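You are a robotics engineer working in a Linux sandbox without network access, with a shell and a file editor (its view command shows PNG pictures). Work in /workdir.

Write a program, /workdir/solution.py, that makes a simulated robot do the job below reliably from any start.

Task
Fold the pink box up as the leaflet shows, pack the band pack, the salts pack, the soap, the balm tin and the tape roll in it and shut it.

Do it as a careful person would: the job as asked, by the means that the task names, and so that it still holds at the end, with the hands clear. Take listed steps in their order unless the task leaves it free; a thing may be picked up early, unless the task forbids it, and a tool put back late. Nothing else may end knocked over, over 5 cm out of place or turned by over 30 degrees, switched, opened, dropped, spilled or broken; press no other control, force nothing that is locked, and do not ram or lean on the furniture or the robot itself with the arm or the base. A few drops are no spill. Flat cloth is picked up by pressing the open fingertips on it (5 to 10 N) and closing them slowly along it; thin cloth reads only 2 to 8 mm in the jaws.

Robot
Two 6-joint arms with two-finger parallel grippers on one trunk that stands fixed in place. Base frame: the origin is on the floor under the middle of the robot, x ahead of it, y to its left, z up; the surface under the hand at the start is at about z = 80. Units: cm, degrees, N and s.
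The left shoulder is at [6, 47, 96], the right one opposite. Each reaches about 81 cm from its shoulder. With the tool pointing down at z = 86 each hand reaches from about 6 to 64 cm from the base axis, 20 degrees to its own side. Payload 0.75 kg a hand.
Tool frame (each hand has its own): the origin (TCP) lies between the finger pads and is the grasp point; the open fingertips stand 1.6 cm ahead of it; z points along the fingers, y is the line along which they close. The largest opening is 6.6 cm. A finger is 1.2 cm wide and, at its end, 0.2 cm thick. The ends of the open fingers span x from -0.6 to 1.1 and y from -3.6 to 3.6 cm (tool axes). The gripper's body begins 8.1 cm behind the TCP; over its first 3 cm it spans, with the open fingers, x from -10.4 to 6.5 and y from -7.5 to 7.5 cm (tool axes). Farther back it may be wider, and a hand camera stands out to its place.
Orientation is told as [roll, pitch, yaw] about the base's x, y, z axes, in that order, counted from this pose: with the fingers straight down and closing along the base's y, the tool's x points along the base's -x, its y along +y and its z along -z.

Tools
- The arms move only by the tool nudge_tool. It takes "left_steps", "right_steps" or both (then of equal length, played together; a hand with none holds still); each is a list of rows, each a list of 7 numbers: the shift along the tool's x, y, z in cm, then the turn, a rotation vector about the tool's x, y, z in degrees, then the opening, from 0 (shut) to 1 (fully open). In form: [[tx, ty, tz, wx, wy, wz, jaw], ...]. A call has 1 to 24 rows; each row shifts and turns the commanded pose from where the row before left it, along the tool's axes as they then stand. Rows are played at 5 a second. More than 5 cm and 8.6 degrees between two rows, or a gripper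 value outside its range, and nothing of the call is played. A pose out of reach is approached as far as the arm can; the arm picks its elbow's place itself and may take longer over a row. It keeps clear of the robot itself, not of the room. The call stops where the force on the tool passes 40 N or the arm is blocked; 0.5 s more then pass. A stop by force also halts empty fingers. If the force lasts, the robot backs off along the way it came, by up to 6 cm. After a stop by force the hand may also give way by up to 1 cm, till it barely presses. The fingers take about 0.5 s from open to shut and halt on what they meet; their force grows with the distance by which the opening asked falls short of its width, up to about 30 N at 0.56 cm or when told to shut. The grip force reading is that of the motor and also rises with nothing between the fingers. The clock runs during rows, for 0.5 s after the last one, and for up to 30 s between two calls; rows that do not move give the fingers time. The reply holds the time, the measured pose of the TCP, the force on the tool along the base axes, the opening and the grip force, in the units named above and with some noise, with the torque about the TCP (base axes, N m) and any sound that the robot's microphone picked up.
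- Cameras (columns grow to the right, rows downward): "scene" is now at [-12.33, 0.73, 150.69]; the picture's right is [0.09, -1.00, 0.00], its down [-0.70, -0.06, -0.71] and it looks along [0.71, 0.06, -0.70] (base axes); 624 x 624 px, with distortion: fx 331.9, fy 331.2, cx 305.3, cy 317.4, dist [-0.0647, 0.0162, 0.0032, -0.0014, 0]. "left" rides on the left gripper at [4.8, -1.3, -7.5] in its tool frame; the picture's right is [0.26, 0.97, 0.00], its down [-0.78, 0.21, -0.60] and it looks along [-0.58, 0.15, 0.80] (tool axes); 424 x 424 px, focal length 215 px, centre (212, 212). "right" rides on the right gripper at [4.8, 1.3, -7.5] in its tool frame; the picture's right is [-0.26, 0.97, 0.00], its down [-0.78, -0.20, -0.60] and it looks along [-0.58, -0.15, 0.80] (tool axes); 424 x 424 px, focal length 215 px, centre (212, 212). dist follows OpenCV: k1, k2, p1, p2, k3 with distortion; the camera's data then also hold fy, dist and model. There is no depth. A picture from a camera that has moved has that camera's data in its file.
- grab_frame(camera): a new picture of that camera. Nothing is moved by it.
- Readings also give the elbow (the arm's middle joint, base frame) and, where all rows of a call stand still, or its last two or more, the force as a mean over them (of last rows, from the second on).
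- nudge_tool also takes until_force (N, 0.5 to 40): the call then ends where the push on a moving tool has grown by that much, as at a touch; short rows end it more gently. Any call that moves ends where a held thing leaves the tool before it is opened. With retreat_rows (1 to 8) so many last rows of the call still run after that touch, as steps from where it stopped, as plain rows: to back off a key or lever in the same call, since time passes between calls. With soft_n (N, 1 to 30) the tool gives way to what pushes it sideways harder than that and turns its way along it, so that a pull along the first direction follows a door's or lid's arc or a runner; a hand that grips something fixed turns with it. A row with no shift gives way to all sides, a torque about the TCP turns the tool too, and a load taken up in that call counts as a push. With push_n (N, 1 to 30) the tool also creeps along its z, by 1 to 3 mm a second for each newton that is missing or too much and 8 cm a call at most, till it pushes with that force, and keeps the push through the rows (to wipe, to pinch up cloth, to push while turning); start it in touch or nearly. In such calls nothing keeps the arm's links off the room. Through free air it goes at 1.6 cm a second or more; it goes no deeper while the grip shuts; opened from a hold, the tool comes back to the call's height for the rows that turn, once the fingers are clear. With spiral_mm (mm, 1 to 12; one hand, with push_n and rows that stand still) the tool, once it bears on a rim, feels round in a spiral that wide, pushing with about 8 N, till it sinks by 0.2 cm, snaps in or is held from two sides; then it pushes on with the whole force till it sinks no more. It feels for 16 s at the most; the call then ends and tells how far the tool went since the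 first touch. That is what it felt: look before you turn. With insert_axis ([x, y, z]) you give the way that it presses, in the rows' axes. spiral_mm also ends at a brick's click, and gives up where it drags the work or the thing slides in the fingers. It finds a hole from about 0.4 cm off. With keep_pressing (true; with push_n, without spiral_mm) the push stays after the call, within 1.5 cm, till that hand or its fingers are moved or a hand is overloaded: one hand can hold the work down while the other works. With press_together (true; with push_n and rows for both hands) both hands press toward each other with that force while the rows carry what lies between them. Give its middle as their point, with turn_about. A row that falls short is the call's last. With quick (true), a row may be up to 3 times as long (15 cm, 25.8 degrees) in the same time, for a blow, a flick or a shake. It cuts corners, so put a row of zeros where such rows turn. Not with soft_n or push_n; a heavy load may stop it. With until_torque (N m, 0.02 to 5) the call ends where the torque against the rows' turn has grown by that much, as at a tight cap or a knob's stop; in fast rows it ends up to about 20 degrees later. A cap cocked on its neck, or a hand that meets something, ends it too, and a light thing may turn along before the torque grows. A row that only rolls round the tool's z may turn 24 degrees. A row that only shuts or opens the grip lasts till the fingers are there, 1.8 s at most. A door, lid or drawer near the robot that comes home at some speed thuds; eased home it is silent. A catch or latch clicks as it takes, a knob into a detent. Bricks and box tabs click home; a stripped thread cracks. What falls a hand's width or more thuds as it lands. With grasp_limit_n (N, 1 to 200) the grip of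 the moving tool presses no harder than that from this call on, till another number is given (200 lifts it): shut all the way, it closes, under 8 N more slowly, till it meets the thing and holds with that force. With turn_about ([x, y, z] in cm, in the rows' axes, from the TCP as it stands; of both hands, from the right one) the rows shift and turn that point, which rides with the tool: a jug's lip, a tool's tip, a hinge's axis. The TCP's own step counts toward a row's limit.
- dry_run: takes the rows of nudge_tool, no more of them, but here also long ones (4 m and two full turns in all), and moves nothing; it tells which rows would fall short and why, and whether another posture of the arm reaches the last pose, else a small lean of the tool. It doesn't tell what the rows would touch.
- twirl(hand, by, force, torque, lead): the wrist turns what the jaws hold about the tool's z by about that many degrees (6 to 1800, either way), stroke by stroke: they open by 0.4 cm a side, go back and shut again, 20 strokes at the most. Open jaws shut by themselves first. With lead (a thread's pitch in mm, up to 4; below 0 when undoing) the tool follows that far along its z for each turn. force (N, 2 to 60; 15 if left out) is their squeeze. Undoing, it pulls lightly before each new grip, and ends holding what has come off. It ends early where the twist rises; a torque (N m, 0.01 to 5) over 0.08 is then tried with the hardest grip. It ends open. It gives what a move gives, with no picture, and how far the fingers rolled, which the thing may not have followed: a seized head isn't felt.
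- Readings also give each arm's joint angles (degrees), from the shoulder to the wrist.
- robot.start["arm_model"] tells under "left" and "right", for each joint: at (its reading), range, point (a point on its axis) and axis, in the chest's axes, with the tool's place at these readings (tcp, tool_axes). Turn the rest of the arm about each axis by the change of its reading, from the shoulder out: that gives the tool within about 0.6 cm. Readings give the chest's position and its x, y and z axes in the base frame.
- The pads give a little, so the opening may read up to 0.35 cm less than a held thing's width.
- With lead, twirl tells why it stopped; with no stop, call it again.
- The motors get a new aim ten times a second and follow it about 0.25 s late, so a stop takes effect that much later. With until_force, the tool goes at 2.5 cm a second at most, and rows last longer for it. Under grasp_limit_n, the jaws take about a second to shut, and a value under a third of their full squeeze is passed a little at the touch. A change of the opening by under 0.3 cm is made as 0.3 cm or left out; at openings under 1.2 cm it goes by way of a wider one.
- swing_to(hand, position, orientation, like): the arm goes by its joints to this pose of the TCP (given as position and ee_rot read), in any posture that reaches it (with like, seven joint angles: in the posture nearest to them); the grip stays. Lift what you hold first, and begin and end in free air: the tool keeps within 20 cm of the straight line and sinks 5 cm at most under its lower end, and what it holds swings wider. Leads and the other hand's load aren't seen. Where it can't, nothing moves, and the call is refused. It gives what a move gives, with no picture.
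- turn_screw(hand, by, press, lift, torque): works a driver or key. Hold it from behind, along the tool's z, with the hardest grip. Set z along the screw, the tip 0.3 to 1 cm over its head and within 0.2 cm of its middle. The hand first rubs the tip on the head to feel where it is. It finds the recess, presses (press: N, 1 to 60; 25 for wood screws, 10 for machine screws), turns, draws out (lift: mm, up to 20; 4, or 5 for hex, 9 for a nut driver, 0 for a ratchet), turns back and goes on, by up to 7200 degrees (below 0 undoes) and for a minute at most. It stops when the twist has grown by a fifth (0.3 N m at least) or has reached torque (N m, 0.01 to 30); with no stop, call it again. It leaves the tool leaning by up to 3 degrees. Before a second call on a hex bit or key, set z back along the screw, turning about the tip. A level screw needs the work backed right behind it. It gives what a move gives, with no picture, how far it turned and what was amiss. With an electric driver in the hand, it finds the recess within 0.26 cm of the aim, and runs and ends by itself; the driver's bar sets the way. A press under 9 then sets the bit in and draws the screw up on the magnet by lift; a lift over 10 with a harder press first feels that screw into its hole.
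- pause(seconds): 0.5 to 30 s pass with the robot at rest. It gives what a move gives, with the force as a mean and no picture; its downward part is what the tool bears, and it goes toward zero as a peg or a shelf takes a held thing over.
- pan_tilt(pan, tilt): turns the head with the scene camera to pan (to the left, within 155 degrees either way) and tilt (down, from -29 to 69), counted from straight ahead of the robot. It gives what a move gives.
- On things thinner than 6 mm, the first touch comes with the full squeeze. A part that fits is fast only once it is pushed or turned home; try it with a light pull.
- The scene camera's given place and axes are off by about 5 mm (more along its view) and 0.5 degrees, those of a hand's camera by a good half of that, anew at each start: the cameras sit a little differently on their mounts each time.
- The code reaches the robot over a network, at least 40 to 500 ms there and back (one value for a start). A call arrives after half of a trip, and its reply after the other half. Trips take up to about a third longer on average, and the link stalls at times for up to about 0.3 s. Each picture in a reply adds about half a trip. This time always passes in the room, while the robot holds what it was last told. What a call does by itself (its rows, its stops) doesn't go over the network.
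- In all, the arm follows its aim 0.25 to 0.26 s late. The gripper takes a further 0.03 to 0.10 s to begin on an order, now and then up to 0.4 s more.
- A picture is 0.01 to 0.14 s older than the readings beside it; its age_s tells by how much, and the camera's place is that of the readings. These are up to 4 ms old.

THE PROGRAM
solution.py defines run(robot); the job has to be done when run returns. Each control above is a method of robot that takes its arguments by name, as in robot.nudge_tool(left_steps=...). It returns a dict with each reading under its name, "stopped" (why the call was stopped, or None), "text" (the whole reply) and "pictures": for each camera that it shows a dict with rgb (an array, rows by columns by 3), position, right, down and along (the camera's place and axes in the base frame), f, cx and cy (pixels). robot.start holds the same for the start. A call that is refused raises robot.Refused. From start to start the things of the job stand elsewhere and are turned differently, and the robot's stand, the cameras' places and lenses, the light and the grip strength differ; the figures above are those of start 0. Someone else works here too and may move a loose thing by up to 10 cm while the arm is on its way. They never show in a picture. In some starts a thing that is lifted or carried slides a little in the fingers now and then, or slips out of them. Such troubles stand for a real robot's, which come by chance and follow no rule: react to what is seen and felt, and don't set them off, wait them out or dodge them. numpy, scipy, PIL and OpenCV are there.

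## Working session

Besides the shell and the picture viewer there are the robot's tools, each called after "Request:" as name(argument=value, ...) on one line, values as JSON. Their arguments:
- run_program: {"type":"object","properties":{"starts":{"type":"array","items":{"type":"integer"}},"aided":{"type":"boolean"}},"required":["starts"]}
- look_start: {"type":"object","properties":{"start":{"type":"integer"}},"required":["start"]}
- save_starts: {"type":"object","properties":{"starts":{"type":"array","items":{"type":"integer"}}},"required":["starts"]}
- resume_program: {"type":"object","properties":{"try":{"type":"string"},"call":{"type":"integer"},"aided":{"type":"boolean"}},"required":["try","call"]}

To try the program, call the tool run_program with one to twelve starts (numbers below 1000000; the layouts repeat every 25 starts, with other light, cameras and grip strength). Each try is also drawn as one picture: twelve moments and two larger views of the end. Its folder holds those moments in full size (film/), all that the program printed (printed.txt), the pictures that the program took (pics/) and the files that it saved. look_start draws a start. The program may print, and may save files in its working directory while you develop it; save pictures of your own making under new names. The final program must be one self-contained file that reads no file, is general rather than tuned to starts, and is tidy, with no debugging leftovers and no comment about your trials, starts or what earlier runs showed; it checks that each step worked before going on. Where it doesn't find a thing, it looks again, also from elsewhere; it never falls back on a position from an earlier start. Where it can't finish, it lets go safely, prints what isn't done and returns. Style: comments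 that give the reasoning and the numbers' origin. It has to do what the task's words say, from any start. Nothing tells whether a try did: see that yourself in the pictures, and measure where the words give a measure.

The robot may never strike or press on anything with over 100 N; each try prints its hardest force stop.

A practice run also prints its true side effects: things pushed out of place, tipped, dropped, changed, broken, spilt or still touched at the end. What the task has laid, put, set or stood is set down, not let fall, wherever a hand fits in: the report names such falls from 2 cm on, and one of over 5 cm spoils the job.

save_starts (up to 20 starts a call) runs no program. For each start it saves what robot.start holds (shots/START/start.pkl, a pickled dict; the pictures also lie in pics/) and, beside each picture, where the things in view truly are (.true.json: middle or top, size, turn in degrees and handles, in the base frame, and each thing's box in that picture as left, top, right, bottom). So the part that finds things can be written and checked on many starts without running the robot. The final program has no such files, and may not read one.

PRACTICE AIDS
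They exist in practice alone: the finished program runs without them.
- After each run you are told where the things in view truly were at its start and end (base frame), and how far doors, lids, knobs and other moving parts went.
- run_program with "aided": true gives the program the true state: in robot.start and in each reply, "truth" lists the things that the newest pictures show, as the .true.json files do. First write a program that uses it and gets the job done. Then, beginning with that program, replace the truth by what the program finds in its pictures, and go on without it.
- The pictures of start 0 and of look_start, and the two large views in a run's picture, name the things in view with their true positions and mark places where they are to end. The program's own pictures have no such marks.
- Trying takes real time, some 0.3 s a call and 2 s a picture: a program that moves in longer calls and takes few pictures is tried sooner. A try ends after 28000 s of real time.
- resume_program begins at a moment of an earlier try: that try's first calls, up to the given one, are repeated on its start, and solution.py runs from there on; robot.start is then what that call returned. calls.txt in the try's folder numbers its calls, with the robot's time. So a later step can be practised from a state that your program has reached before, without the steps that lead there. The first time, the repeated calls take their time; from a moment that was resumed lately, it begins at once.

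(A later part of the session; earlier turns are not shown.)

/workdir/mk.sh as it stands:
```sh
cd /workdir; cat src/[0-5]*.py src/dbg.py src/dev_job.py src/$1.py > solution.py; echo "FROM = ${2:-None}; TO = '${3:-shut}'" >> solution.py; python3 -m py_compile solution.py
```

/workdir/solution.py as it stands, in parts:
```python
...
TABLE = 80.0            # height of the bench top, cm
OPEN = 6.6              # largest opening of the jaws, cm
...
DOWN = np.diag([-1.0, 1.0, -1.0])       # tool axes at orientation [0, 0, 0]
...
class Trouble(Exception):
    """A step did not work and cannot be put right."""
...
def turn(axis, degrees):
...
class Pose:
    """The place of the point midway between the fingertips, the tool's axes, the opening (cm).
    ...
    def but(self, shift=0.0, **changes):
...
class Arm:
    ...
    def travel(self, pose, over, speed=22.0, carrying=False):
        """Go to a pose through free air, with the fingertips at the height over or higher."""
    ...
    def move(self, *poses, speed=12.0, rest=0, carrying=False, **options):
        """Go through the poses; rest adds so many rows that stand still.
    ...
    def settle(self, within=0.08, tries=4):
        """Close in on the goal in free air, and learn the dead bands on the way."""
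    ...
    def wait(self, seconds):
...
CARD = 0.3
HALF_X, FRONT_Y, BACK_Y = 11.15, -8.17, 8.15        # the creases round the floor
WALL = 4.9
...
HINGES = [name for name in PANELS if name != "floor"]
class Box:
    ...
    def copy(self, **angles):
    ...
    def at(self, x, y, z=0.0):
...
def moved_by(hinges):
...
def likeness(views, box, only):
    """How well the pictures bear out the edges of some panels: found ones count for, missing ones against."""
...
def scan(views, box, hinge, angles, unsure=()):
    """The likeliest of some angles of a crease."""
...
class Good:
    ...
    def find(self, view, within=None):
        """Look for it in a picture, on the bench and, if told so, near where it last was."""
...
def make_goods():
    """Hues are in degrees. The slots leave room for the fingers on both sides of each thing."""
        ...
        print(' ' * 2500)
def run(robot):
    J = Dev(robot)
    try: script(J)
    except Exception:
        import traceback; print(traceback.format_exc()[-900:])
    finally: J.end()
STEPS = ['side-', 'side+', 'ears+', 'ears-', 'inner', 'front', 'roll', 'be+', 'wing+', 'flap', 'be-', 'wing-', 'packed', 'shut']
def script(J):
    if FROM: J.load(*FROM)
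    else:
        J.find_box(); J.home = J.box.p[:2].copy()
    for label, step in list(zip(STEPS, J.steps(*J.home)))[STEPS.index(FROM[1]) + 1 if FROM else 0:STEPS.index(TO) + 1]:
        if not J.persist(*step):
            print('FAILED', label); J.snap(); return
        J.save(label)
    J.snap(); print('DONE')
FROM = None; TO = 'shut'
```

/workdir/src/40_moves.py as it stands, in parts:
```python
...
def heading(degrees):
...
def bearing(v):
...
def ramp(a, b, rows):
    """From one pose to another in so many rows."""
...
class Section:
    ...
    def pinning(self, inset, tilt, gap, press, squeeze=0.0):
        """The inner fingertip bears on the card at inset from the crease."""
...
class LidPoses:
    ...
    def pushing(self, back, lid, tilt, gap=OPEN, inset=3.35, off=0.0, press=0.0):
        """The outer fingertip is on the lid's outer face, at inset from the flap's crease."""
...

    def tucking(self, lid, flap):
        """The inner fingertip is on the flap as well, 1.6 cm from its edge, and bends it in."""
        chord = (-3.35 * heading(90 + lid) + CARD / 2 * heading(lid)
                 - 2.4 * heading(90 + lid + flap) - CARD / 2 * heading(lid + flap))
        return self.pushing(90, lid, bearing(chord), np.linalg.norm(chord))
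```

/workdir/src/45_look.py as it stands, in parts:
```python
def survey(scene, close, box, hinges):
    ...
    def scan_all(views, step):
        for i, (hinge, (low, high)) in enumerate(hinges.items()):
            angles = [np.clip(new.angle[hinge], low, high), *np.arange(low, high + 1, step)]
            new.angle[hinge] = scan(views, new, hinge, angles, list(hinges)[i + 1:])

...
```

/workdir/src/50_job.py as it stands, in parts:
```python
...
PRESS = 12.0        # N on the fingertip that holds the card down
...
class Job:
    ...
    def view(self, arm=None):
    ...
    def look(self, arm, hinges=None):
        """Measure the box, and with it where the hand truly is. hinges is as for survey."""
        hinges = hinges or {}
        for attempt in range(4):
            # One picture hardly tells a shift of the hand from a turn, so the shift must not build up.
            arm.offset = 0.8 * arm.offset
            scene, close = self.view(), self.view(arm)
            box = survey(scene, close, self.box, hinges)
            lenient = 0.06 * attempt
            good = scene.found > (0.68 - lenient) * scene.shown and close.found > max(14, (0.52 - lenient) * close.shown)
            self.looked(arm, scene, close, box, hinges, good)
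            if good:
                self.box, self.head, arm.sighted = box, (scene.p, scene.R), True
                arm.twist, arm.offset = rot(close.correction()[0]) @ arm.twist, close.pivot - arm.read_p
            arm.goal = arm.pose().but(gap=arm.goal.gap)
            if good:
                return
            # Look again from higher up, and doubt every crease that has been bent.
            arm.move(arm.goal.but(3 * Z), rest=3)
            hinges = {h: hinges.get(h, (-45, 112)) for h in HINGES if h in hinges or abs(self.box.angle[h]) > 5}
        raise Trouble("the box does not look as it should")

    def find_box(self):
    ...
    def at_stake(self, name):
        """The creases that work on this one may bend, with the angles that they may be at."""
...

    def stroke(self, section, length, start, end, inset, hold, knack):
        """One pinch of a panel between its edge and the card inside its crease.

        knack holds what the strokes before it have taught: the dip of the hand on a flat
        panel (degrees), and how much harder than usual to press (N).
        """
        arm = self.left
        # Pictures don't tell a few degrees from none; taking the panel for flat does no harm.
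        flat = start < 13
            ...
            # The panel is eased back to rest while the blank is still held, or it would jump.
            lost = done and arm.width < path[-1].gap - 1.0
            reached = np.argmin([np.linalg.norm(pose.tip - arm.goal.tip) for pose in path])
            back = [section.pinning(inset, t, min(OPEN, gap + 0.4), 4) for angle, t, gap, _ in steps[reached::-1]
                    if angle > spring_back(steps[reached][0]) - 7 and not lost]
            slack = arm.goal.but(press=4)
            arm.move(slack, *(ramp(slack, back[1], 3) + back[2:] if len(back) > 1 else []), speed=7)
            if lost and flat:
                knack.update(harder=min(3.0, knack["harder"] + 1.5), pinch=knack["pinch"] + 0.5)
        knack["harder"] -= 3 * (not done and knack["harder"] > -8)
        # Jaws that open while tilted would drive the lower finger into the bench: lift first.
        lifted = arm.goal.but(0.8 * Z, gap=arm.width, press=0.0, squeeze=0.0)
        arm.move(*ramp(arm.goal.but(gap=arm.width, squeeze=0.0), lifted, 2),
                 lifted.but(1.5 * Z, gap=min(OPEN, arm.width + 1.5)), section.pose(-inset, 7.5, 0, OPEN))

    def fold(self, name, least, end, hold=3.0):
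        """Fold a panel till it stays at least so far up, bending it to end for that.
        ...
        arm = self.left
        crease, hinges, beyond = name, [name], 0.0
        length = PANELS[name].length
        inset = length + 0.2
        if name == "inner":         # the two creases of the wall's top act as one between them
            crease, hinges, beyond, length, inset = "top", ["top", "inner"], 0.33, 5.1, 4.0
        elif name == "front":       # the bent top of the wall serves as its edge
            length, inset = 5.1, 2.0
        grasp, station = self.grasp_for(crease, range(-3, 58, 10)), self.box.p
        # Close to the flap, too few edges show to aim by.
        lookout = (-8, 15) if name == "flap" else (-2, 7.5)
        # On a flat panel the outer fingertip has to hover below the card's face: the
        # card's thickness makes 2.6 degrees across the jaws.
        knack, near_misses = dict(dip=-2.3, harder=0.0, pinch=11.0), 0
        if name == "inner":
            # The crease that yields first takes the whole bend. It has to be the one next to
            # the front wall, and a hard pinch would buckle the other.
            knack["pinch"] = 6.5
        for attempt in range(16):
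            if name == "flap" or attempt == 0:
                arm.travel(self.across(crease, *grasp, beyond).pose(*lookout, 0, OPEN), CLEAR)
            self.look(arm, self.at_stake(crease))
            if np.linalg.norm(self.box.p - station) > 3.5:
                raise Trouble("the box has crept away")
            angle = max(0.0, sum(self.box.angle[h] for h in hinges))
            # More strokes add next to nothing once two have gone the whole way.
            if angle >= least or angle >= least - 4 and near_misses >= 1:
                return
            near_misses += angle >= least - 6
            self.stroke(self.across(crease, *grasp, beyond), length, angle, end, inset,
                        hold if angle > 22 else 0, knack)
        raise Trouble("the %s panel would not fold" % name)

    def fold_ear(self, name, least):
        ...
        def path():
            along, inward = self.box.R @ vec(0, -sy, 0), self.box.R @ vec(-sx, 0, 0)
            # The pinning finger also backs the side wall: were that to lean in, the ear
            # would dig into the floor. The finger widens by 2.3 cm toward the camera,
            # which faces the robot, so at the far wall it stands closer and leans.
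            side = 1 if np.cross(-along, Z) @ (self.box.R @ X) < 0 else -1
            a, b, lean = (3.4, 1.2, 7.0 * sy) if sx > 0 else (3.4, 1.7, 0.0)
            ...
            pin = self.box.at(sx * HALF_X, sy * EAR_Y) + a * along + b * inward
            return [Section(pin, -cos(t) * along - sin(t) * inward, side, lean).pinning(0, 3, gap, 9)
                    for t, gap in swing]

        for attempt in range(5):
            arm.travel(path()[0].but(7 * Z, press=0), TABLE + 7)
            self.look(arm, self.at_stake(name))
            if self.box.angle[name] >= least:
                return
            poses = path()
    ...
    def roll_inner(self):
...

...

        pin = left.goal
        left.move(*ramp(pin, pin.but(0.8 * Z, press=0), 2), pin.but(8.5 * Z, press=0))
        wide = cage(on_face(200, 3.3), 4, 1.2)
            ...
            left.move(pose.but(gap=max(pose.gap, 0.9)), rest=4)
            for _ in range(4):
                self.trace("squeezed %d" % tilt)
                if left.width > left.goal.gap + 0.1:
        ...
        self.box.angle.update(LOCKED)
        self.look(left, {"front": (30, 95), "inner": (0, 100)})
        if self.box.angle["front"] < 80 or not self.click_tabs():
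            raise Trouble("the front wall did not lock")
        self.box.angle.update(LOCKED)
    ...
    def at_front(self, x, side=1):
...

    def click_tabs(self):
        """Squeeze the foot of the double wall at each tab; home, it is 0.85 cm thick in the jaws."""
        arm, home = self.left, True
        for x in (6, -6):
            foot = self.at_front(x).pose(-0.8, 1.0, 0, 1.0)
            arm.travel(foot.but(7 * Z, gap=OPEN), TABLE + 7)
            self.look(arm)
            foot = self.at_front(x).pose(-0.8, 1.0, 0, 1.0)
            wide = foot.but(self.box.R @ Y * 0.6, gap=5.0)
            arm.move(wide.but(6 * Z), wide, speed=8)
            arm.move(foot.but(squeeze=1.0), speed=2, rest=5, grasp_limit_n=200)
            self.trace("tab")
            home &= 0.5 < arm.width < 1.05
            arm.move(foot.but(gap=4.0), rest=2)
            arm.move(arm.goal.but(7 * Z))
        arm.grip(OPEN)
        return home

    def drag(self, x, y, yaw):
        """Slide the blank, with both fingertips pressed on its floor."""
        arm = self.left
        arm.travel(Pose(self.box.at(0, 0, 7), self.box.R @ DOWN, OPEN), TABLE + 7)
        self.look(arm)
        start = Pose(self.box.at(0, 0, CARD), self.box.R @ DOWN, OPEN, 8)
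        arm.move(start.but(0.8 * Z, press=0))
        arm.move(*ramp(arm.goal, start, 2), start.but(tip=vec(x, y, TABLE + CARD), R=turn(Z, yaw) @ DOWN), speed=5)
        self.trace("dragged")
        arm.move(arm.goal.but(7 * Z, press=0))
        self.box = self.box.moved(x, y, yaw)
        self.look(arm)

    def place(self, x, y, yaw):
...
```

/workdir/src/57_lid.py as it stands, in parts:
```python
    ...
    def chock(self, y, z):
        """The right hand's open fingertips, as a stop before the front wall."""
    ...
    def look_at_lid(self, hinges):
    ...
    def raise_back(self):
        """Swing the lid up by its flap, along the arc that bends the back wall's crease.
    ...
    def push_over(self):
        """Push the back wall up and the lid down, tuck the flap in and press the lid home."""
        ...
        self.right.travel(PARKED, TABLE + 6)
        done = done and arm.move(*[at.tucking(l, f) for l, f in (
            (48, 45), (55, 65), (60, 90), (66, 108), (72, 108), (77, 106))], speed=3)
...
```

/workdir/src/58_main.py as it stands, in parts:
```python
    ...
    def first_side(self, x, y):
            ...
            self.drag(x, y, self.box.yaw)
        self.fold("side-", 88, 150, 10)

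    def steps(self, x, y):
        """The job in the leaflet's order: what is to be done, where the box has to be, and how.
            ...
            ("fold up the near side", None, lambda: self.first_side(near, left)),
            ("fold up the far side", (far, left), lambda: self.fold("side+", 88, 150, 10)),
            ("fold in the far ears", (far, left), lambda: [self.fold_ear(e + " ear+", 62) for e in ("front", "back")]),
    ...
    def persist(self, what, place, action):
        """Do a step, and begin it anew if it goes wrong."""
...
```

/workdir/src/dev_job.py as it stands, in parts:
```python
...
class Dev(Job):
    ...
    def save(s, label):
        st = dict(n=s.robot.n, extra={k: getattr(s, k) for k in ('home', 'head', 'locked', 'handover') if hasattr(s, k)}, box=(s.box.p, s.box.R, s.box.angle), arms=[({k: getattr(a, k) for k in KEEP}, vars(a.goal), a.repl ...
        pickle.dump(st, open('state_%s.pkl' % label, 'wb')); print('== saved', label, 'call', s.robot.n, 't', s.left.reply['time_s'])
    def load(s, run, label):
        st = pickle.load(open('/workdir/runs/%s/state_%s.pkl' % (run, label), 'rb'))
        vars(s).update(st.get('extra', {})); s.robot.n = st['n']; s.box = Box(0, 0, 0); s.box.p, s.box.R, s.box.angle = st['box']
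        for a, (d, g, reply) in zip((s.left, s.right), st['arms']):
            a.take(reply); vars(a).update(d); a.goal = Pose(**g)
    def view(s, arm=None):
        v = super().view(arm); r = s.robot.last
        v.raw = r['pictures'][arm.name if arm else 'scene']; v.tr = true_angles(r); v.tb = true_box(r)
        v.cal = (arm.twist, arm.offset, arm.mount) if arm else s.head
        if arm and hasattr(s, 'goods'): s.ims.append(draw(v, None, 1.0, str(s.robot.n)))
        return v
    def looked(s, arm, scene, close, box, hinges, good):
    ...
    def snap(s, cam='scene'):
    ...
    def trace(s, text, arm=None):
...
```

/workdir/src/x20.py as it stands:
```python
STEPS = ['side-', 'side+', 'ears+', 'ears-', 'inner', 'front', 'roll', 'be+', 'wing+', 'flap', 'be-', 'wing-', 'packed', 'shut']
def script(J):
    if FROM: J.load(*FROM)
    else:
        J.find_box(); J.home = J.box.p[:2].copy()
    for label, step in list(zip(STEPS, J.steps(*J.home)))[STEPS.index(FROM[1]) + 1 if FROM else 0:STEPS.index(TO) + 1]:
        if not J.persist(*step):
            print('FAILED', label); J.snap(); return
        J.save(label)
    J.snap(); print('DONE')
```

View /workdir/v/a.png

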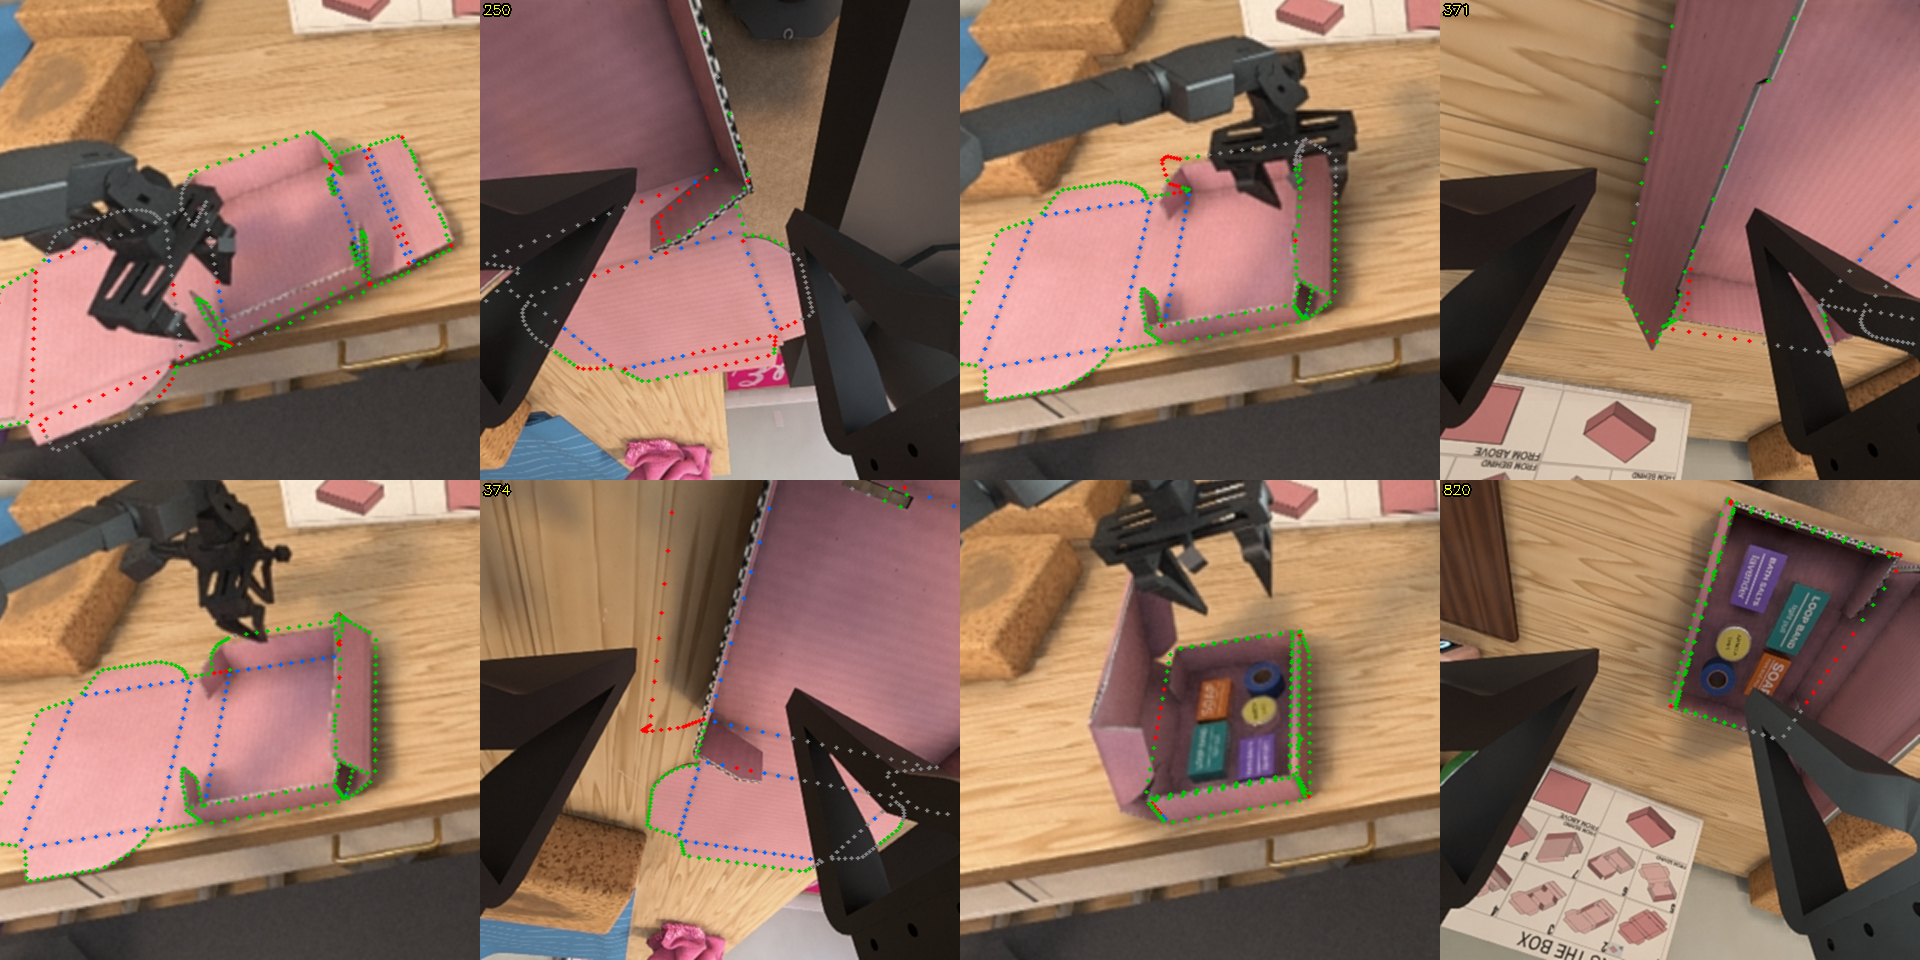

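```bash
cd /workdir && cp -r src src_ctx10 && python3 - <<'EOF'
import re
def sub(f,a,b):
    s=open(f).read(); assert s.count(a)==1,(f,a,s.count(a)); open(f,'w').write(s.replace(a,b))
J='src/50_job.py'
sub(J,'''            # Look again from higher up, and doubt every crease that has been bent.
            arm.move(arm.goal.but(3 * Z), rest=3)
            hinges = {h: hinges.get(h, (-45, 112)) for h in HINGES if h in hinges or abs(self.box.angle[h]) > 5}
''','''            arm.move(arm.goal.but(3 * Z), rest=3)       # more of the box shows from higher up
''')
sub(J,"side, lean).pinning(0, 3, gap, 9)","side, lean).pinning(0, 3, gap, 14)")
sub(J,'''        for attempt in range(5):
            arm.travel(path()[0].but(7 * Z, press=0), TABLE + 7)
            self.look(arm, self.at_stake(name))
''','''        station = self.box
        for _ in range(5):
            arm.travel(path()[0].but(7 * Z, press=0), TABLE + 7)
            self.look(arm, self.at_stake(name))
            self.check_still_at(station)
''')
sub(J,"range(-3, 58, 10)), self.box.p\n","range(-3, 58, 10)), self.box\n")
sub(J,'''            if np.linalg.norm(self.box.p - station) > 3.5:
                raise Trouble("the box has crept away")
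            angle = max(0.0, sum(self.box.angle[h] for h in hinges))
''','''            angle = max(0.0, sum(self.box.angle[h] for h in hinges))
''')
sub(J,'''            near_misses += angle >= least - 6
''','''            near_misses += angle >= least - 6
            self.check_still_at(station)
''')
sub(J,'''    def stroke(self, section''','''    def check_still_at(self, station):
        if np.linalg.norm(self.box.p - station.p) > 3.5 or abs(self.box.yaw - station.yaw) > 12:
            raise Trouble("the box has crept away")

    def stroke(self, section''')
s=open(J).read()
a=s.index("    def click_tabs"); b=s.index("    def drag")
s=s[:a]+'''    def click_tabs(self):
        """Press the double wall's top down, which drives the tabs through their slots."""
        arm = self.left
        for attempt in range(3):
            if attempt:
                # The tabs stand on the floor beside the slots: squeeze the wall's foot again.
                foot = self.at_front(6 if attempt == 2 else -6).pose(-0.8, 1.0, 0, 1.0)
                wide = foot.but(self.box.R @ Y * 0.8, gap=5.5)
                arm.travel(wide, TABLE + 8)
                arm.move(foot.but(squeeze=1.0), foot.but(-0.4 * Z, squeeze=1.0), speed=2, rest=8, grasp_limit_n=200)
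                self.trace("tab")
                arm.move(foot.but(gap=4.0), rest=2)
                arm.move(arm.goal.but(7 * Z), arm.goal.but(7 * Z, gap=OPEN))

            def on_top(z, press=0.0):
                return Pose(self.box.at(0, FRONT_Y + 0.4, WALL + CARD + z), self.box.R @ turn(Z, 90) @ DOWN, OPEN, press)

            arm.travel(on_top(4), TABLE + 8)
            self.look(arm, {"front": (30, 95)})
            if self.box.angle["front"] < 80:
                return False
            arm.move(on_top(0.7))
            arm.settle(0.15, 2)
            arm.move(*ramp(arm.goal, on_top(0, PRESS), 4), rest=10)
            self.trace("top pressed")
            arm.move(*ramp(arm.goal, on_top(0.7), 2), on_top(4))
            if self.left.clicks + self.right.clicks:
                return True
        return False

'''+s[b:]
open(J,'w').write(s)
sub(J,'''        self.look(left, {"front": (30, 95), "inner": (0, 100)})
        if self.box.angle["front"] < 80 or not self.click_tabs():
            raise''','''        if not self.click_tabs():
            self.look(left, {"front": (30, 95), "inner": (0, 100)})
            raise''')
sub(J,'''        pin = left.goal
        left.move(*ramp(pin''','''        pin, left.clicks, right.clicks = left.goal, 0, 0
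        left.move(*ramp(pin''')
M='src/40_moves.py'
s=open(M).read(); a=s.index("    def tucking")
s=s[:a]+'''    def tucking(self, lid, flap, on_lid, on_flap):
        """The fingertips pinch the lid and the flap, each so far from the crease between them."""
        chord = (-on_lid * heading(90 + lid) + CARD / 2 * heading(lid)
                 - on_flap * heading(90 + lid + flap) - CARD / 2 * heading(lid + flap))
        return self.pushing(90, lid, bearing(chord), np.linalg.norm(chord), on_lid)


'''
open(M,'w').write(s)
sub('src/45_look.py','''            new.angle[hinge] = scan(views''','''            if hinge == "back" and "lid" in hinges:
                # Little shows of the back wall: it is told by where it brings the lid.
                pairs = [new.copy(back=b, lid=l) for b in angles[::2] for l in np.arange(*hinges["lid"], 3.0)]
                only = moved_by(["back"]) & ~moved_by(["flap"])
                new.angle = max(pairs, key=lambda pair: likeness(views, pair, only)).angle
                continue
            new.angle[hinge] = scan(views''')
L='src/57_lid.py'
s=open(L).read(); a=s.index("        done = done and arm.move(*[at.tucking")
s=s[:a]+'''        # To pass the front wall the flap must be bent in by 98 degrees. That is done while the
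        # lid is steep, with both fingertips sliding toward the crease, so that the light box
        # is pushed down and not away. Beyond 100 degrees the pinch holds by friction alone.
        done = done and arm.move(*[at.tucking(*step) for step in (
            (38, self.box.angle["flap"] - 8, 3.3, 3.1), (39, 75, 3.2, 3.0), (41, 90, 3.05, 2.8),
            (44, 105, 2.9, 2.55), (48, 118, 2.75, 2.4), (58, 118, 2.75, 2.4), (68, 118, 2.75, 2.4),
            (77, 114, 2.75, 2.4))], speed=3, rest=2)
        self.trace("tucked")
        # A flap or wing that has landed on a wall keeps the hand from getting down.
        if done and arm.pose().tip[2] < arm.goal.tip[2] + 0.7:
            arm.move(at.pushing(90, 82, 12, 4.0, 2.75), at.pushing(90, 88, -8, 5.5, 2.75),
                     at.pushing(90, 90, -10, 5.5, 2.75), speed=2)
            self.trace("down")
            # Held for a while, the creases lose some of the spring that the flap has to bear.
            arm.move(arm.goal.but(press=4), rest=3)
            arm.wait(10)
            self.trace("pressed")
        arm.move(arm.goal.but(1.5 * Z, press=0), arm.goal.but(5 * Z, press=0, gap=OPEN), speed=3)
        arm.move(arm.goal.but(14 * Z))

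    def is_shut(self):
        """The rim of the open box looks much like a shut lid, but the goods give it away."""
        views = self.view(), self.view(self.left)
        if any(good.find(view, within=5) for good in self.goods for view in views):
            self.look(self.left, {"back": (20, 92), "lid": (0, 80), "flap": (0, 110)})
            return False
        self.box.angle.update(back=90, lid=90, flap=88)
        self.look(self.left, {"lid": (60, 92)})
        return self.box.angle["lid"] > 84

    def shut(self):
        right = self.right
        self.look_at_lid({"flap": (10, 100)})
        right.travel(self.chock(-5, 6.2), TABLE + 9)
        self.look(right)
        right.move(self.chock(-1.8, 0))
        right.settle(0.2, 2)
        right.move(self.chock(-0.3, 0), speed=3)
        if self.look_at_lid({})[0] < 18:
            self.raise_back()
            self.box.angle.update(back=27, lid=0)
            self.look_at_lid({"back": (0, 50)})
        self.push_over()
        if not self.is_shut():
            raise Trouble("the lid does not stay down")

'''
open(L,'w').write(s)
sub('src/58_main.py','self.fold("side-", 88, 150, 10)','self.fold("side-", 86, 150, 10)')
sub('src/58_main.py','self.fold("side+", 88, 150, 10)','self.fold("side+", 86, 150, 10)')
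D='src/dev_job.py'
sub(D,"('home', 'head', 'locked', 'handover') if hasattr(s, k)},","('home', 'head', 'locked', 'handover') if hasattr(s, k)}, goods=[(g.p, g.yaw) for g in getattr(s, 'goods', [])],")
sub(D,'''    def load(s, run, label):
        st = pickle.load(open('/workdir/runs/%s/state_%s.pkl' % (run, label), 'rb'))
''','''    def load(s):
        import glob
        def far(f):
            try:
                r = max((a[2] for a in pickle.load(open(f, 'rb'))['arms']), key=lambda r: r['time_s'])
                return abs(r['time_s'] - s.robot.start['time_s']) / 20 + sum(np.abs(np.subtract(r[k], s.robot.start[k])).sum() for k in ('left_position', 'right_position'))
            except Exception: return 1e9
        f = min(glob.glob('/workdir/runs/*/state_*.pkl'), key=far); st = pickle.load(open(f, 'rb')); print('loaded', f, far(f))
''')
sub(D,'''a.goal = Pose(**g)
''','''a.goal = Pose(**g)
        label = f.split('state_')[1][:-4]
        if label == 'packed':
            s.goods = make_goods()
            for g in s.goods: g.p = s.box.at(*g.slot, CARD)
        return label
''')
open('src/x20.py','w').write('''STEPS = ['side-', 'side+', 'ears+', 'ears-', 'inner', 'front', 'roll', 'be+', 'wing+', 'flap', 'be-', 'wing-', 'packed', 'shut']
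def script(J):
    first = 0
    if J.robot.start['time_s'] > 1: first = STEPS.index(J.load()) + 1
    else:
        J.find_box(); J.home = J.box.p[:2].copy()
    for label, step in list(zip(STEPS, J.steps(*J.home)))[first:STEPS.index(TO) + 1]:
        if not J.persist(*step):
            print('FAILED', label); J.snap(); return
        J.save(label)
    J.snap(); print('DONE')
''')
open('src/x21.py','w').write(open('src/x20.py').read().replace("    J.snap(); print('DONE')","""    J.snap(); print('DONE')
    for pose in (Pose(J.box.at(-15, -6, 3), J.box.R @ turn(Z, 180) @ DOWN, OPEN), Pose(J.box.at(-8, -13, 3), J.box.R @ turn(Z, 70) @ DOWN, OPEN), Pose(J.box.at(-14, -10, 3), J.box.R @ turn(Z, 30) @ DOWN, OPEN))[1:]:
        J.left.travel(pose, TABLE + 22); J.look(J.left, {'lid': (60, 95)})
    J.left.move(J.left.goal.but(15 * Z))
    J.right.travel(J.chock(-5, 2), TABLE + 9); J.look(J.right, {'lid': (60, 95)})"""))
open('mk.sh','w').write('''cd /workdir; cat src/[0-5]*.py src/dbg.py src/dev_job.py src/$1.py > solution.py; echo "TO = '${2:-shut}'" >> solution.py; python3 -m py_compile solution.py\n''')
EOF
sh mk.sh x21
```

```text
(no output)
```

Request:
resume_program(try="075_start10", call=782, aided=true)

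```text
start 10: the program ran to its end; ended at 1482 s after 52 calls; force stops 2, the hardest at 51 N; side effects: none; picture: runs/076_start10/film.png
truly, at the start (base frame, cm): pink box middle [48.8, 10.9, 80.1], turned -8.0 degrees; band pack middle [47.1, -16.3, 81.5], turned -87.0 degrees; pink box inside top [48.8, 11.0, 80.3], turned -8.0 degrees; salts pack middle [39.7, -16.1, 81.6], turned -94.0 degrees; soap middle [32.4, -16.1, 81.3], turned -88.0 degrees; balm tin middle [43.6, -26.1, 81.3], turned -90.0 degrees; tape roll middle [35.1, -26.1, 81.6], turned -90.0 degrees; pink box left front ear middle [33.7, 2.2, 80.1], turned to -0.0 degrees (shut 90.0, open 0.0); pink box left side middle [35.3, 12.9, 80.1], turned to 0.0 degrees (shut 90.0, open 0.0); pink box left back ear middle [36.9, 23.3, 80.1], turned to 0.0 degrees (shut 90.0, open 0.0); dark goods tray middle [39.6, -20.9, 80.5], turned -90.0 degrees; pink box front wall middle [47.2, 0.3, 80.1], turned to -0.0 degrees (shut 90.0, open 0.0); pink box wall top middle [46.8, -2.4, 80.1], turned to -0.0 degrees (shut 90.0, open 0.0); pink box inner wall middle [46.4, -5.1, 80.1], turned to -0.0 degrees (shut 90.0, open 0.0); pink box back wall middle [50.3, 21.4, 80.1], turned to -0.0 degrees (shut 90.0, open 0.0); add key middle [58.1, -20.5, 85.9], slid to -0.0 (shut 0.0, open 0.2)
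truly, at the end (base frame, cm): pink box middle [39.6, 21.1, 80.1], turned -1.0 degrees; pink box front wall middle [39.4, 12.9, 82.6], turned to 89.4 degrees (shut 90.0, open 0.0); pink box wall top middle [39.4, 13.3, 85.1], turned to 88.4 degrees (shut 90.0, open 0.0); pink box lid flap middle [39.4, 14.1, 82.4], turned to 85.3 degrees (shut 90.0, open 0.0); pink box lid middle [39.6, 21.8, 84.7], turned to 94.5 degrees (shut 90.0, open 0.0); pink box left side middle [28.5, 21.3, 82.6], turned to 91.0 degrees (shut 90.0, open 0.0); pink box right side middle [50.7, 20.9, 82.6], turned to 89.7 degrees (shut 90.0, open 0.0); pink box back wall middle [39.7, 29.4, 82.6], turned to 87.9 degrees (shut 90.0, open 0.0); middle bench drawer middle [50.0, 15.0, 66.8], slid to 0.0 (shut 0.0, open 36.0); dark goods tray middle [39.6, -20.9, 80.5], turned -90.0 degrees; add key middle [58.1, -20.5, 85.9], slid to -0.0 (shut 0.0, open 0.2); hold timer middle [57.5, -24.5, 82.9], turned -90.0 degrees; start key middle [58.1, -24.5, 85.9], slid to -0.0 (shut 0.0, open 0.2); clear key middle [58.1, -28.5, 85.9], slid to -0.0 (shut 0.0, open 0.2); sponge middle [67.5, -22.5, 81.6]
truly, parts that move: pink box left front ear turns from 90 (shut) to 0 (open) degrees: -0 at the start, -51 to 144.6 on the way, 89.6 at the end; pink box left side turns from 90 (shut) to 0 (open) degrees: 0 at the start, 0 to 152.4 on the way, 91 at the end; pink box left back ear turns from 90 (shut) to 0 (open) degrees: 0 at the start, -51 to 166.8 on the way, 93.8 at the end; pink box front wall turns from 90 (shut) to 0 (open) degrees: -0 at the start, -0.5 to 90.6 on the way, 89.4 at the end; pink box wall top turns from 90 (shut) to 0 (open) degrees: -0 at the start, -0 to 148.3 on the way, 88.4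 at the end; pink box inner wall turns from 90 (shut) to 0 (open) degrees: -0 at the start, -1.1 to 104.7 on the way, 90.8 at the end; pink box back wall turns from 90 (shut) to 0 (open) degrees: -0 at the start, -0.9 to 91.4 on the way, 87.9 at the end; add key slides from 0 (shut) to 2 (open) mm: -0 at the start, -0 to -0 on the way, -0 at the end
```

```bash
cd /workdir; cat last.sh; sh last.sh 60
```

```text
cd /workdir; d=$(ls -d runs/* | tail -1); echo $d; grep -v '^          *$' $d/printed.txt | cut -c1-260 | tail -${1:-60}; cp $d/sheet.png v/a.png 2>/dev/null
runs/076_start10
loaded /workdir/runs/075_start10/state_packed.pkl 0.10999999999998877
look 785 l s261/279 h78/80 box [40.  21.9] -0.1 ([0.1 0.1]) flap=58 | ERR 
look 788 r s261/281 h122/152 box [40. 22.] -0.2 ([0.1 0.2])  | ERR 
look 794 l s204/231 h76/79 box [40.  22.2] -0.1 ([0.1 0.2])  | ERR 
   flap held err [0.4 0.1 0.4] w1.9/0.0 gf 0.0 F [-3 -1  3] [39.9, 22.0] flap=62 top=88
   back up err [-0.   0.3  0.7] w0.3/0.0 gf 14.2 F [-6 10  3] [39.8, 22.1] flap=63 top=88 lid=14
look 806 l s206/239 h78/87 box [39.7 22.2] 0.3 ([0.1 0.2]) back=29 | ERR 
   over err [0.5 1.1 1.3] w6.7/6.6 gf 1.4 F [-12  17  19] [39.9, 21.7] flap=57 top=88 lid=26 backE-=114
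   STOP 812 stopped in row 17 (left hand): the held thing left the tool; the commanded pose is now the measured one
   tucked err [ 0.1 -0.2  0.5] w2.9/3.1 gf 3.3 F [-9 12  2] [39.7, 20.9] flap=128 top=88 lid=79 back=88
   down err [-0.2 -0.2  0.5] w5.5/5.5 gf 0.1 F [ 8 -8 -1] [39.6, 21.1] top=88 flap=91 lid=89 back=90
   pressed err [-0.   0.1 -0.2] w5.5/5.5 gf 0.1 F [1 0 5] [39.6, 21.1] top=88 flap=86 lid=94 back=88
look 823 l s194/215 h103/113 box [39.8 21.7] -0.9 ([0.2 0.6]) lid=88 | ERR lid=-6
== saved shut call 823 t 1462.5
snap ([39.6, 21.1, 80.1], -1.0, 0) top=88 lid=94 inner=91 front=89 flap=85 wing-=103 side-=91 wing+=103 back=88 side+=90 backE-=94
DONE
look 827 l s81/100 h64/84 box [39.8 21.6] -1.4 ([0.2 0.5]) lid=92 | ERR 
look 830 l s108/124 h133/164 box [39.9 21.5] -1.5 ([0.3 0.4]) lid=90 | ERR 
look 834 r s130/150 h28/48 box [39.7 21.5] -0.9 ([0.1 0.4]) lid=87 | ERR lid=-7
```

```bash
cd /workdir; ls runs/076_start10/pics | tail -40 | tr '\n' ' '; ls runs/076_start10/film; tail -32 runs/076_start10/calls.txt | cut -c1-150
```

```text
843_left.json 843_left.png 845_scene.json 845_scene.png 846_left.json 846_left.png 848_scene.json 848_scene.png 849_right.json 849_right.png 854_scene.json 854_scene.png 855_left.json 855_left.png 866_scene.json 866_scene.png 867_left.json 867_left.png 881_scene.json 881_scene.png 882_left.json 882_left.png 883_scene.json 883_scene.png 884_left.json 884_left.png 885_scene.json 885_scene.png 887_scene.json 887_scene.png 888_left.json 888_left.png 890_scene.json 890_scene.png 891_left.json 891_left.png 894_scene.json 894_scene.png 895_right.json 895_right.png 00_0s.png
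01_47s.png
02_116s.png
03_201s.png
04_332s.png
05_512s.png
06_783s.png
07_970s.png
08_1196s.png
09_1382s.png
10_1464s.png
11_1482s.png
803 1413.5 s nudge_tool
804 1414.5 s nudge_tool
805 1414.5 s grab_frame
806 1414.7 s grab_frame
807 1419.0 s nudge_tool
808 1420.8 s nudge_tool
809 1426.0 s nudge_tool
810 1427.0 s nudge_tool
811 1431.8 s nudge_tool
812 1436.3 s nudge_tool
813 1439.7 s nudge_tool
814 1445.6 s nudge_tool
815 1446.4 s nudge_tool
816 1447.7 s nudge_tool
817 1458.3 s pause
818 1460.7 s nudge_tool
819 1462.5 s nudge_tool
820 1462.5 s grab_frame
821 1462.7 s grab_frame
822 1463.1 s grab_frame
823 1463.2 s grab_frame
824 1463.7 s grab_frame
825 1468.7 s nudge_tool
826 1468.8 s grab_frame
827 1468.9 s grab_frame
828 1474.5 s nudge_tool
829 1474.6 s grab_frame
830 1474.7 s grab_frame
831 1477.1 s nudge_tool
832 1482.1 s nudge_tool
833 1482.2 s grab_frame
834 1482.3 s grab_frame
```

View /workdir/runs/076_start10/sheet.png

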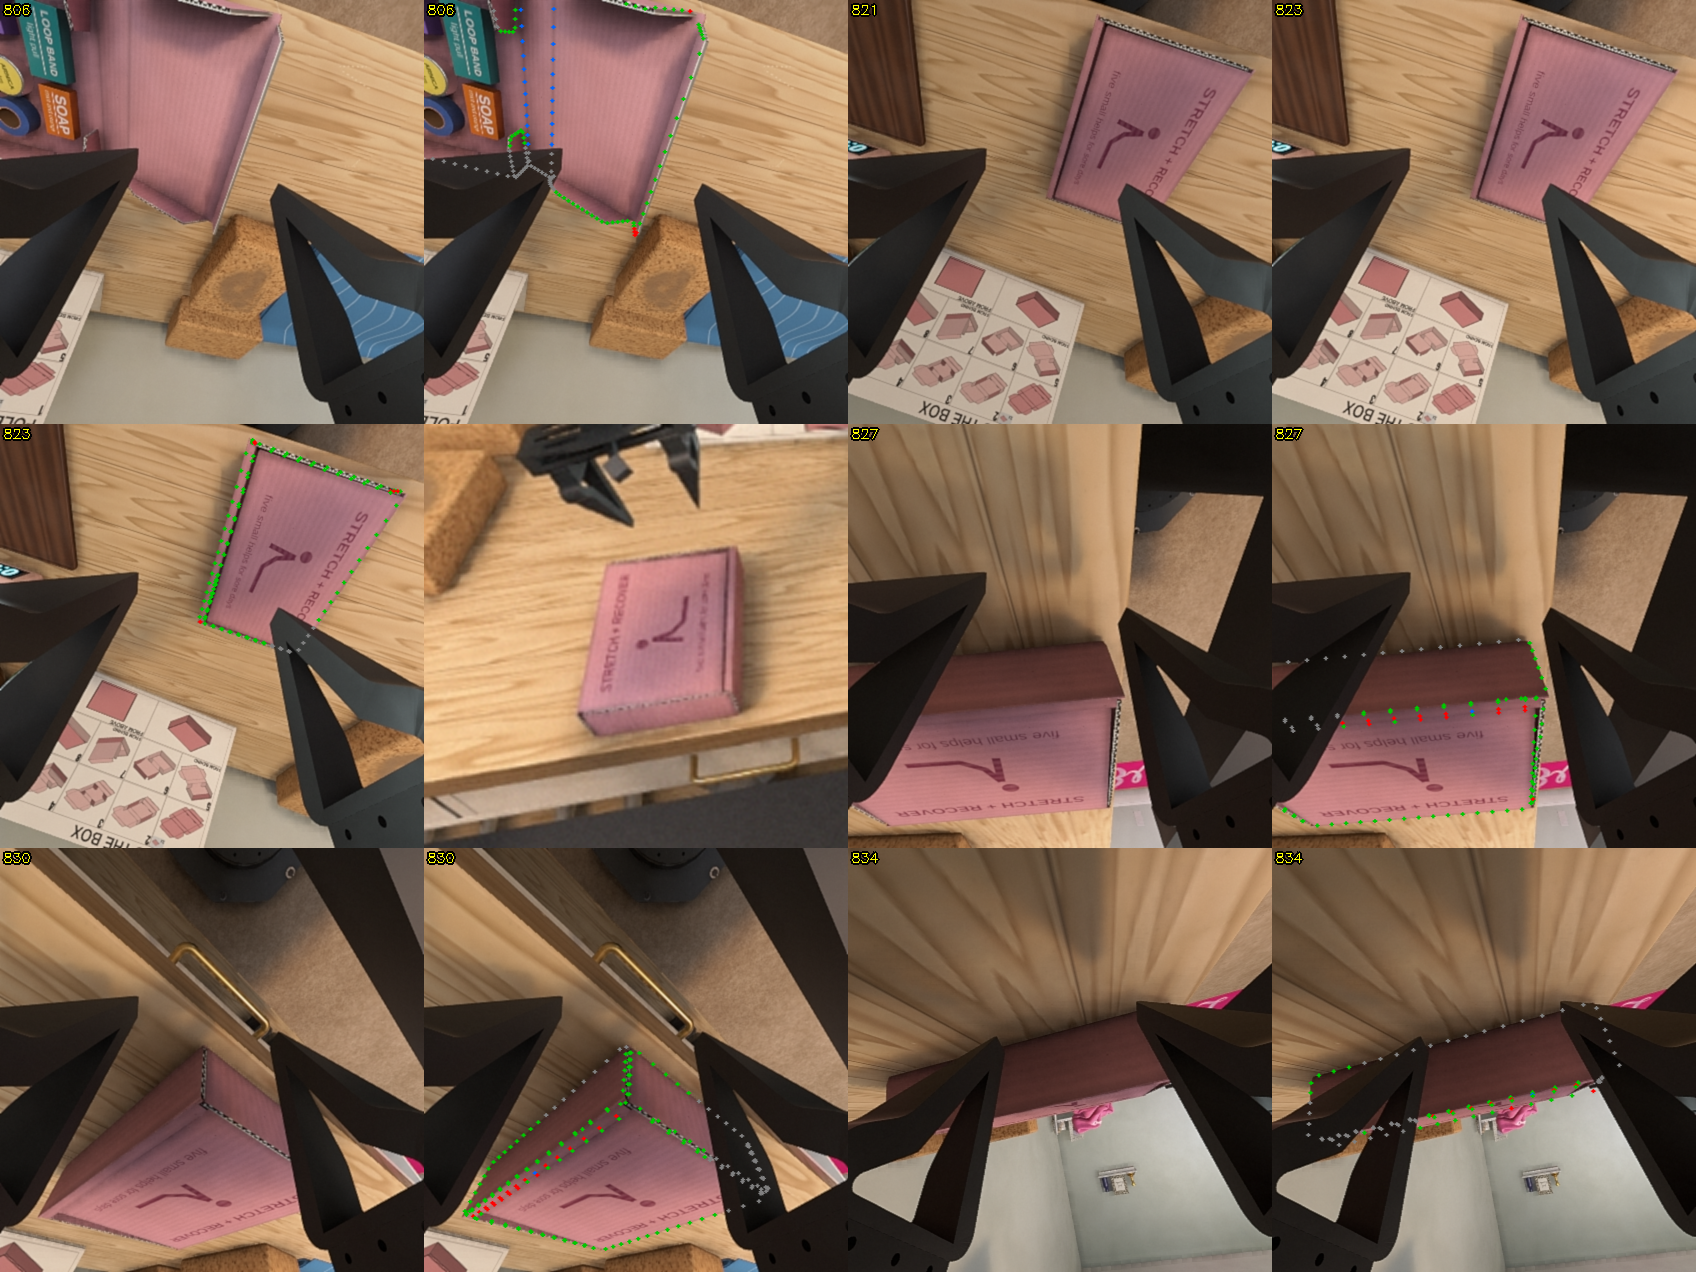

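```bash
cd /workdir && for s in 0 10; do echo "== $s"; grep -E "pinch tilt|stroke|^look.* (side.|top|front|wing.|flap)=" runs/075_start$s/printed.txt | sed -E 's/^look ([0-9]+) .*\) ([a-z +-]+=-?[0-9]+).*/L \2/; s/ +pinch tilt (\S+) slid (\S+) spare (\S+) dz (\S+).*/P[\1 sl\2 sp\3 dz\4]/; s/ +stroke (\S+) press (\S+) err (\[[^]]*\]) (w\S+) gf (\S+) F (\[[^]]*\]).*/S[\1 \2 \4 F\6]/' | tr '\n' ' ' | sed 's/  */ /g; s/L /\nL /g' | grep -E "P\[-" | cut -c1-130; done
```

```text
== 0
L side-=0 P[-2.3 sl0.16 sp-0.39 dz0.09] S[0>56 16/11 w3.7/5.0 F[-12 5 10]] 
L side-=2 P[-2.3 sl0.27 sp-0.20 dz0.14] S[0>56 17/11 w3.9/5.2 F[-12 5 10]] 
L side-=5 P[-2.3 sl0.20 sp-0.42 dz0.17] S[0>56 19/11 w3.8/5.0 F[-7 2 9]] 
L side+=-0 P[-2.3 sl0.51 sp-0.20 dz-0.04] S[0>56 23/15 w4.0/5.2 F[ 2 2 10]] 
L side+=-0 P[-2.3 sl0.09 sp-0.07 dz-0.09] S[0>56 25/15 w4.1/5.3 F[4 0 6]] 
L side+=2 P[-2.3 sl0.27 sp-0.12 dz-0.14] S[0>56 26/15 w4.0/5.3 F[2 0 5]] 
L top=2 P[-2.3 sl0.03 sp-0.04 dz-0.13] S[0>49 22/14 w4.3/5.5 F[ 6 1 13]] 
L top=1 P[-2.3 sl-0.01 sp0.04 dz-0.13] S[0>49 24/14 w4.3/5.6 F[ 5 4 18]] 
L top=1 P[-2.3 sl0.00 sp-0.04 dz-0.15] S[0>49 25/14 w5.3/5.5 F[ 8 -5 17]] 
L top=12 P[-2.3 sl0.00 sp-0.39 dz-0.16] S[0>49 25/14 w5.1/5.2 F[ 7 -4 18]] 
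L front=0 P[-2.3 sl-0.01 sp0.15 dz-0.12] S[0>49 22/14 w5.2/5.7 F[ 4 -5 17]] 
L wing+=-1 P[-2.3 sl1.22 sp-1.07 dz-0.08] 
L wing+=-1 P[-1.9 sl0.86 sp-0.47 dz-0.12] S[0>56 23/15 w3.2/4.4 F[3 0 4]] 
L flap=-0 P[-2.3 sl1.48 sp-0.89 dz0.02] 
L flap=0 P[-1.9 sl1.05 sp-0.43 dz0.00] 
L flap=0 P[-1.5 sl0.53 sp0.16 dz-0.07] S[0>56 20/13 w3.9/5.0 F[-9 2 8]] 
L flap=12 P[-1.5 sl0.84 sp-0.56 dz-0.03] S[0>56 21/13 w3.6/4.3 F[-7 4 7]] 
L wing-=5 P[-2.3 sl0.30 sp-0.34 dz-0.03] S[0>56 16/11 w4.6/4.6 F[-13 -2 16]] 
== 10
L side-=-1 P[-2.3 sl0.12 sp-0.28 dz0.01] S[0>56 16/11 w4.0/5.1 F[-12 9 17]] 
L side-=0 P[-2.3 sl0.11 sp-0.42 dz0.05] S[0>56 17/11 w3.9/5.0 F[-12 7 16]] 
L side-=4 P[-2.3 sl0.13 sp-0.25 dz0.06] S[0>56 19/11 w4.9/5.1 F[-16 9 22]] 
L side+=0 P[-2.3 sl0.16 sp0.05 dz-0.05] S[0>56 23/15 w4.0/5.4 F[ 8 -4 12]] 
L side+=-0 P[-2.3 sl0.11 sp-0.02 dz-0.07] S[0>56 24/15 w4.0/5.4 F[ 5 -2 13]] 
L side+=-1 P[-2.3 sl0.44 sp-0.12 dz-0.12] S[0>56 26/15 w5.1/5.3 F[ 9 -5 16]] 
L top=0 P[-2.3 sl0.53 sp-0.22 dz-0.08] S[0>49 23/15 w5.5/5.3 F[ 6 -11 13]] 
L top=7 P[-2.3 sl0.35 sp-0.19 dz-0.05] S[0>49 23/15 w5.5/5.4 F[ 6 -10 12]] 
L front=-1 P[-2.3 sl0.03 sp0.11 dz-0.03] S[0>49 22/14 w5.4/5.7 F[ 5 -11 12]] 
L wing+=-0 P[-2.3 sl0.07 sp0.84 dz0.04] S[0>56 23/15 w4.4/5.8 F[12 1 8]] 
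L wing+=-0 P[-2.3 sl0.28 sp0.51 dz0.02] S[0>56 25/15 w4.3/5.4 F[-13 3 18]] 
L flap=1 P[-2.3 sl0.01 sp-0.25 dz0.02] S[0>56 20/13 w4.8/4.6 F[-10 13 26]] 
L wing-=5 P[-2.3 sl0.01 sp0.54 dz-0.08] 
L wing-=5 P[-2.3 sl0.22 sp-0.45 dz-0.04] S[0>56 13/10 w4.7/4.5 F[ 6 -2 8]] 
```

```bash
cd /workdir && python3 - <<'EOF'
def sub(f,a,b):
    s=open(f).read(); assert s.count(a)==1,(f,a,s.count(a)); open(f,'w').write(s.replace(a,b))
J='src/50_job.py'
sub(J,'dict(dip=-2.3, harder=0.0, pinch=11.0)','dict(dip=-2.2, harder=2.0, pinch=11.0)')
sub(J,'harder=min(3.0, knack["harder"] + 1.5)','harder=min(5.0, knack["harder"] + 1.5)')
sub('src/58_main.py','for _ in range(4):\n            try:','for _ in range(5):\n            try:')
open('src/60_run.py','w').write('''

def run(robot):
    job = Job(robot)
    undone = ["fold, pack and shut the box"]
    try:
        job.find_box()
        steps = job.steps(*job.box.p[:2])
        undone = [what for what, _, _ in steps]
        for step in steps:
            if not job.persist(*step):
                break
            undone.pop(0)
    except (Trouble, robot.Refused) as trouble:
        print("Giving up: %s." % trouble)
    print("Not done: %s." % "; ".join(undone) if undone else "The box is folded, packed and shut.")
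''')
open('final.py','w').write('''import glob,re,py_compile
s=''.join(open(f).read() for f in sorted(glob.glob('/workdir/src/[0-6]*.py')))
s=re.sub(r'(?m)^ *self\\.(trace|looked)\\(.*\\n','',s)
s=re.sub(r'\\n{4,}','\\n\\n\\n',s)
open('/workdir/solution.py','w').write(s); py_compile.compile('/workdir/solution.py',doraise=True); print(s.count('\\n'),'lines')
''')
EOF
python3 final.py; sh mk.sh x20
```

```text
1767 lines
```

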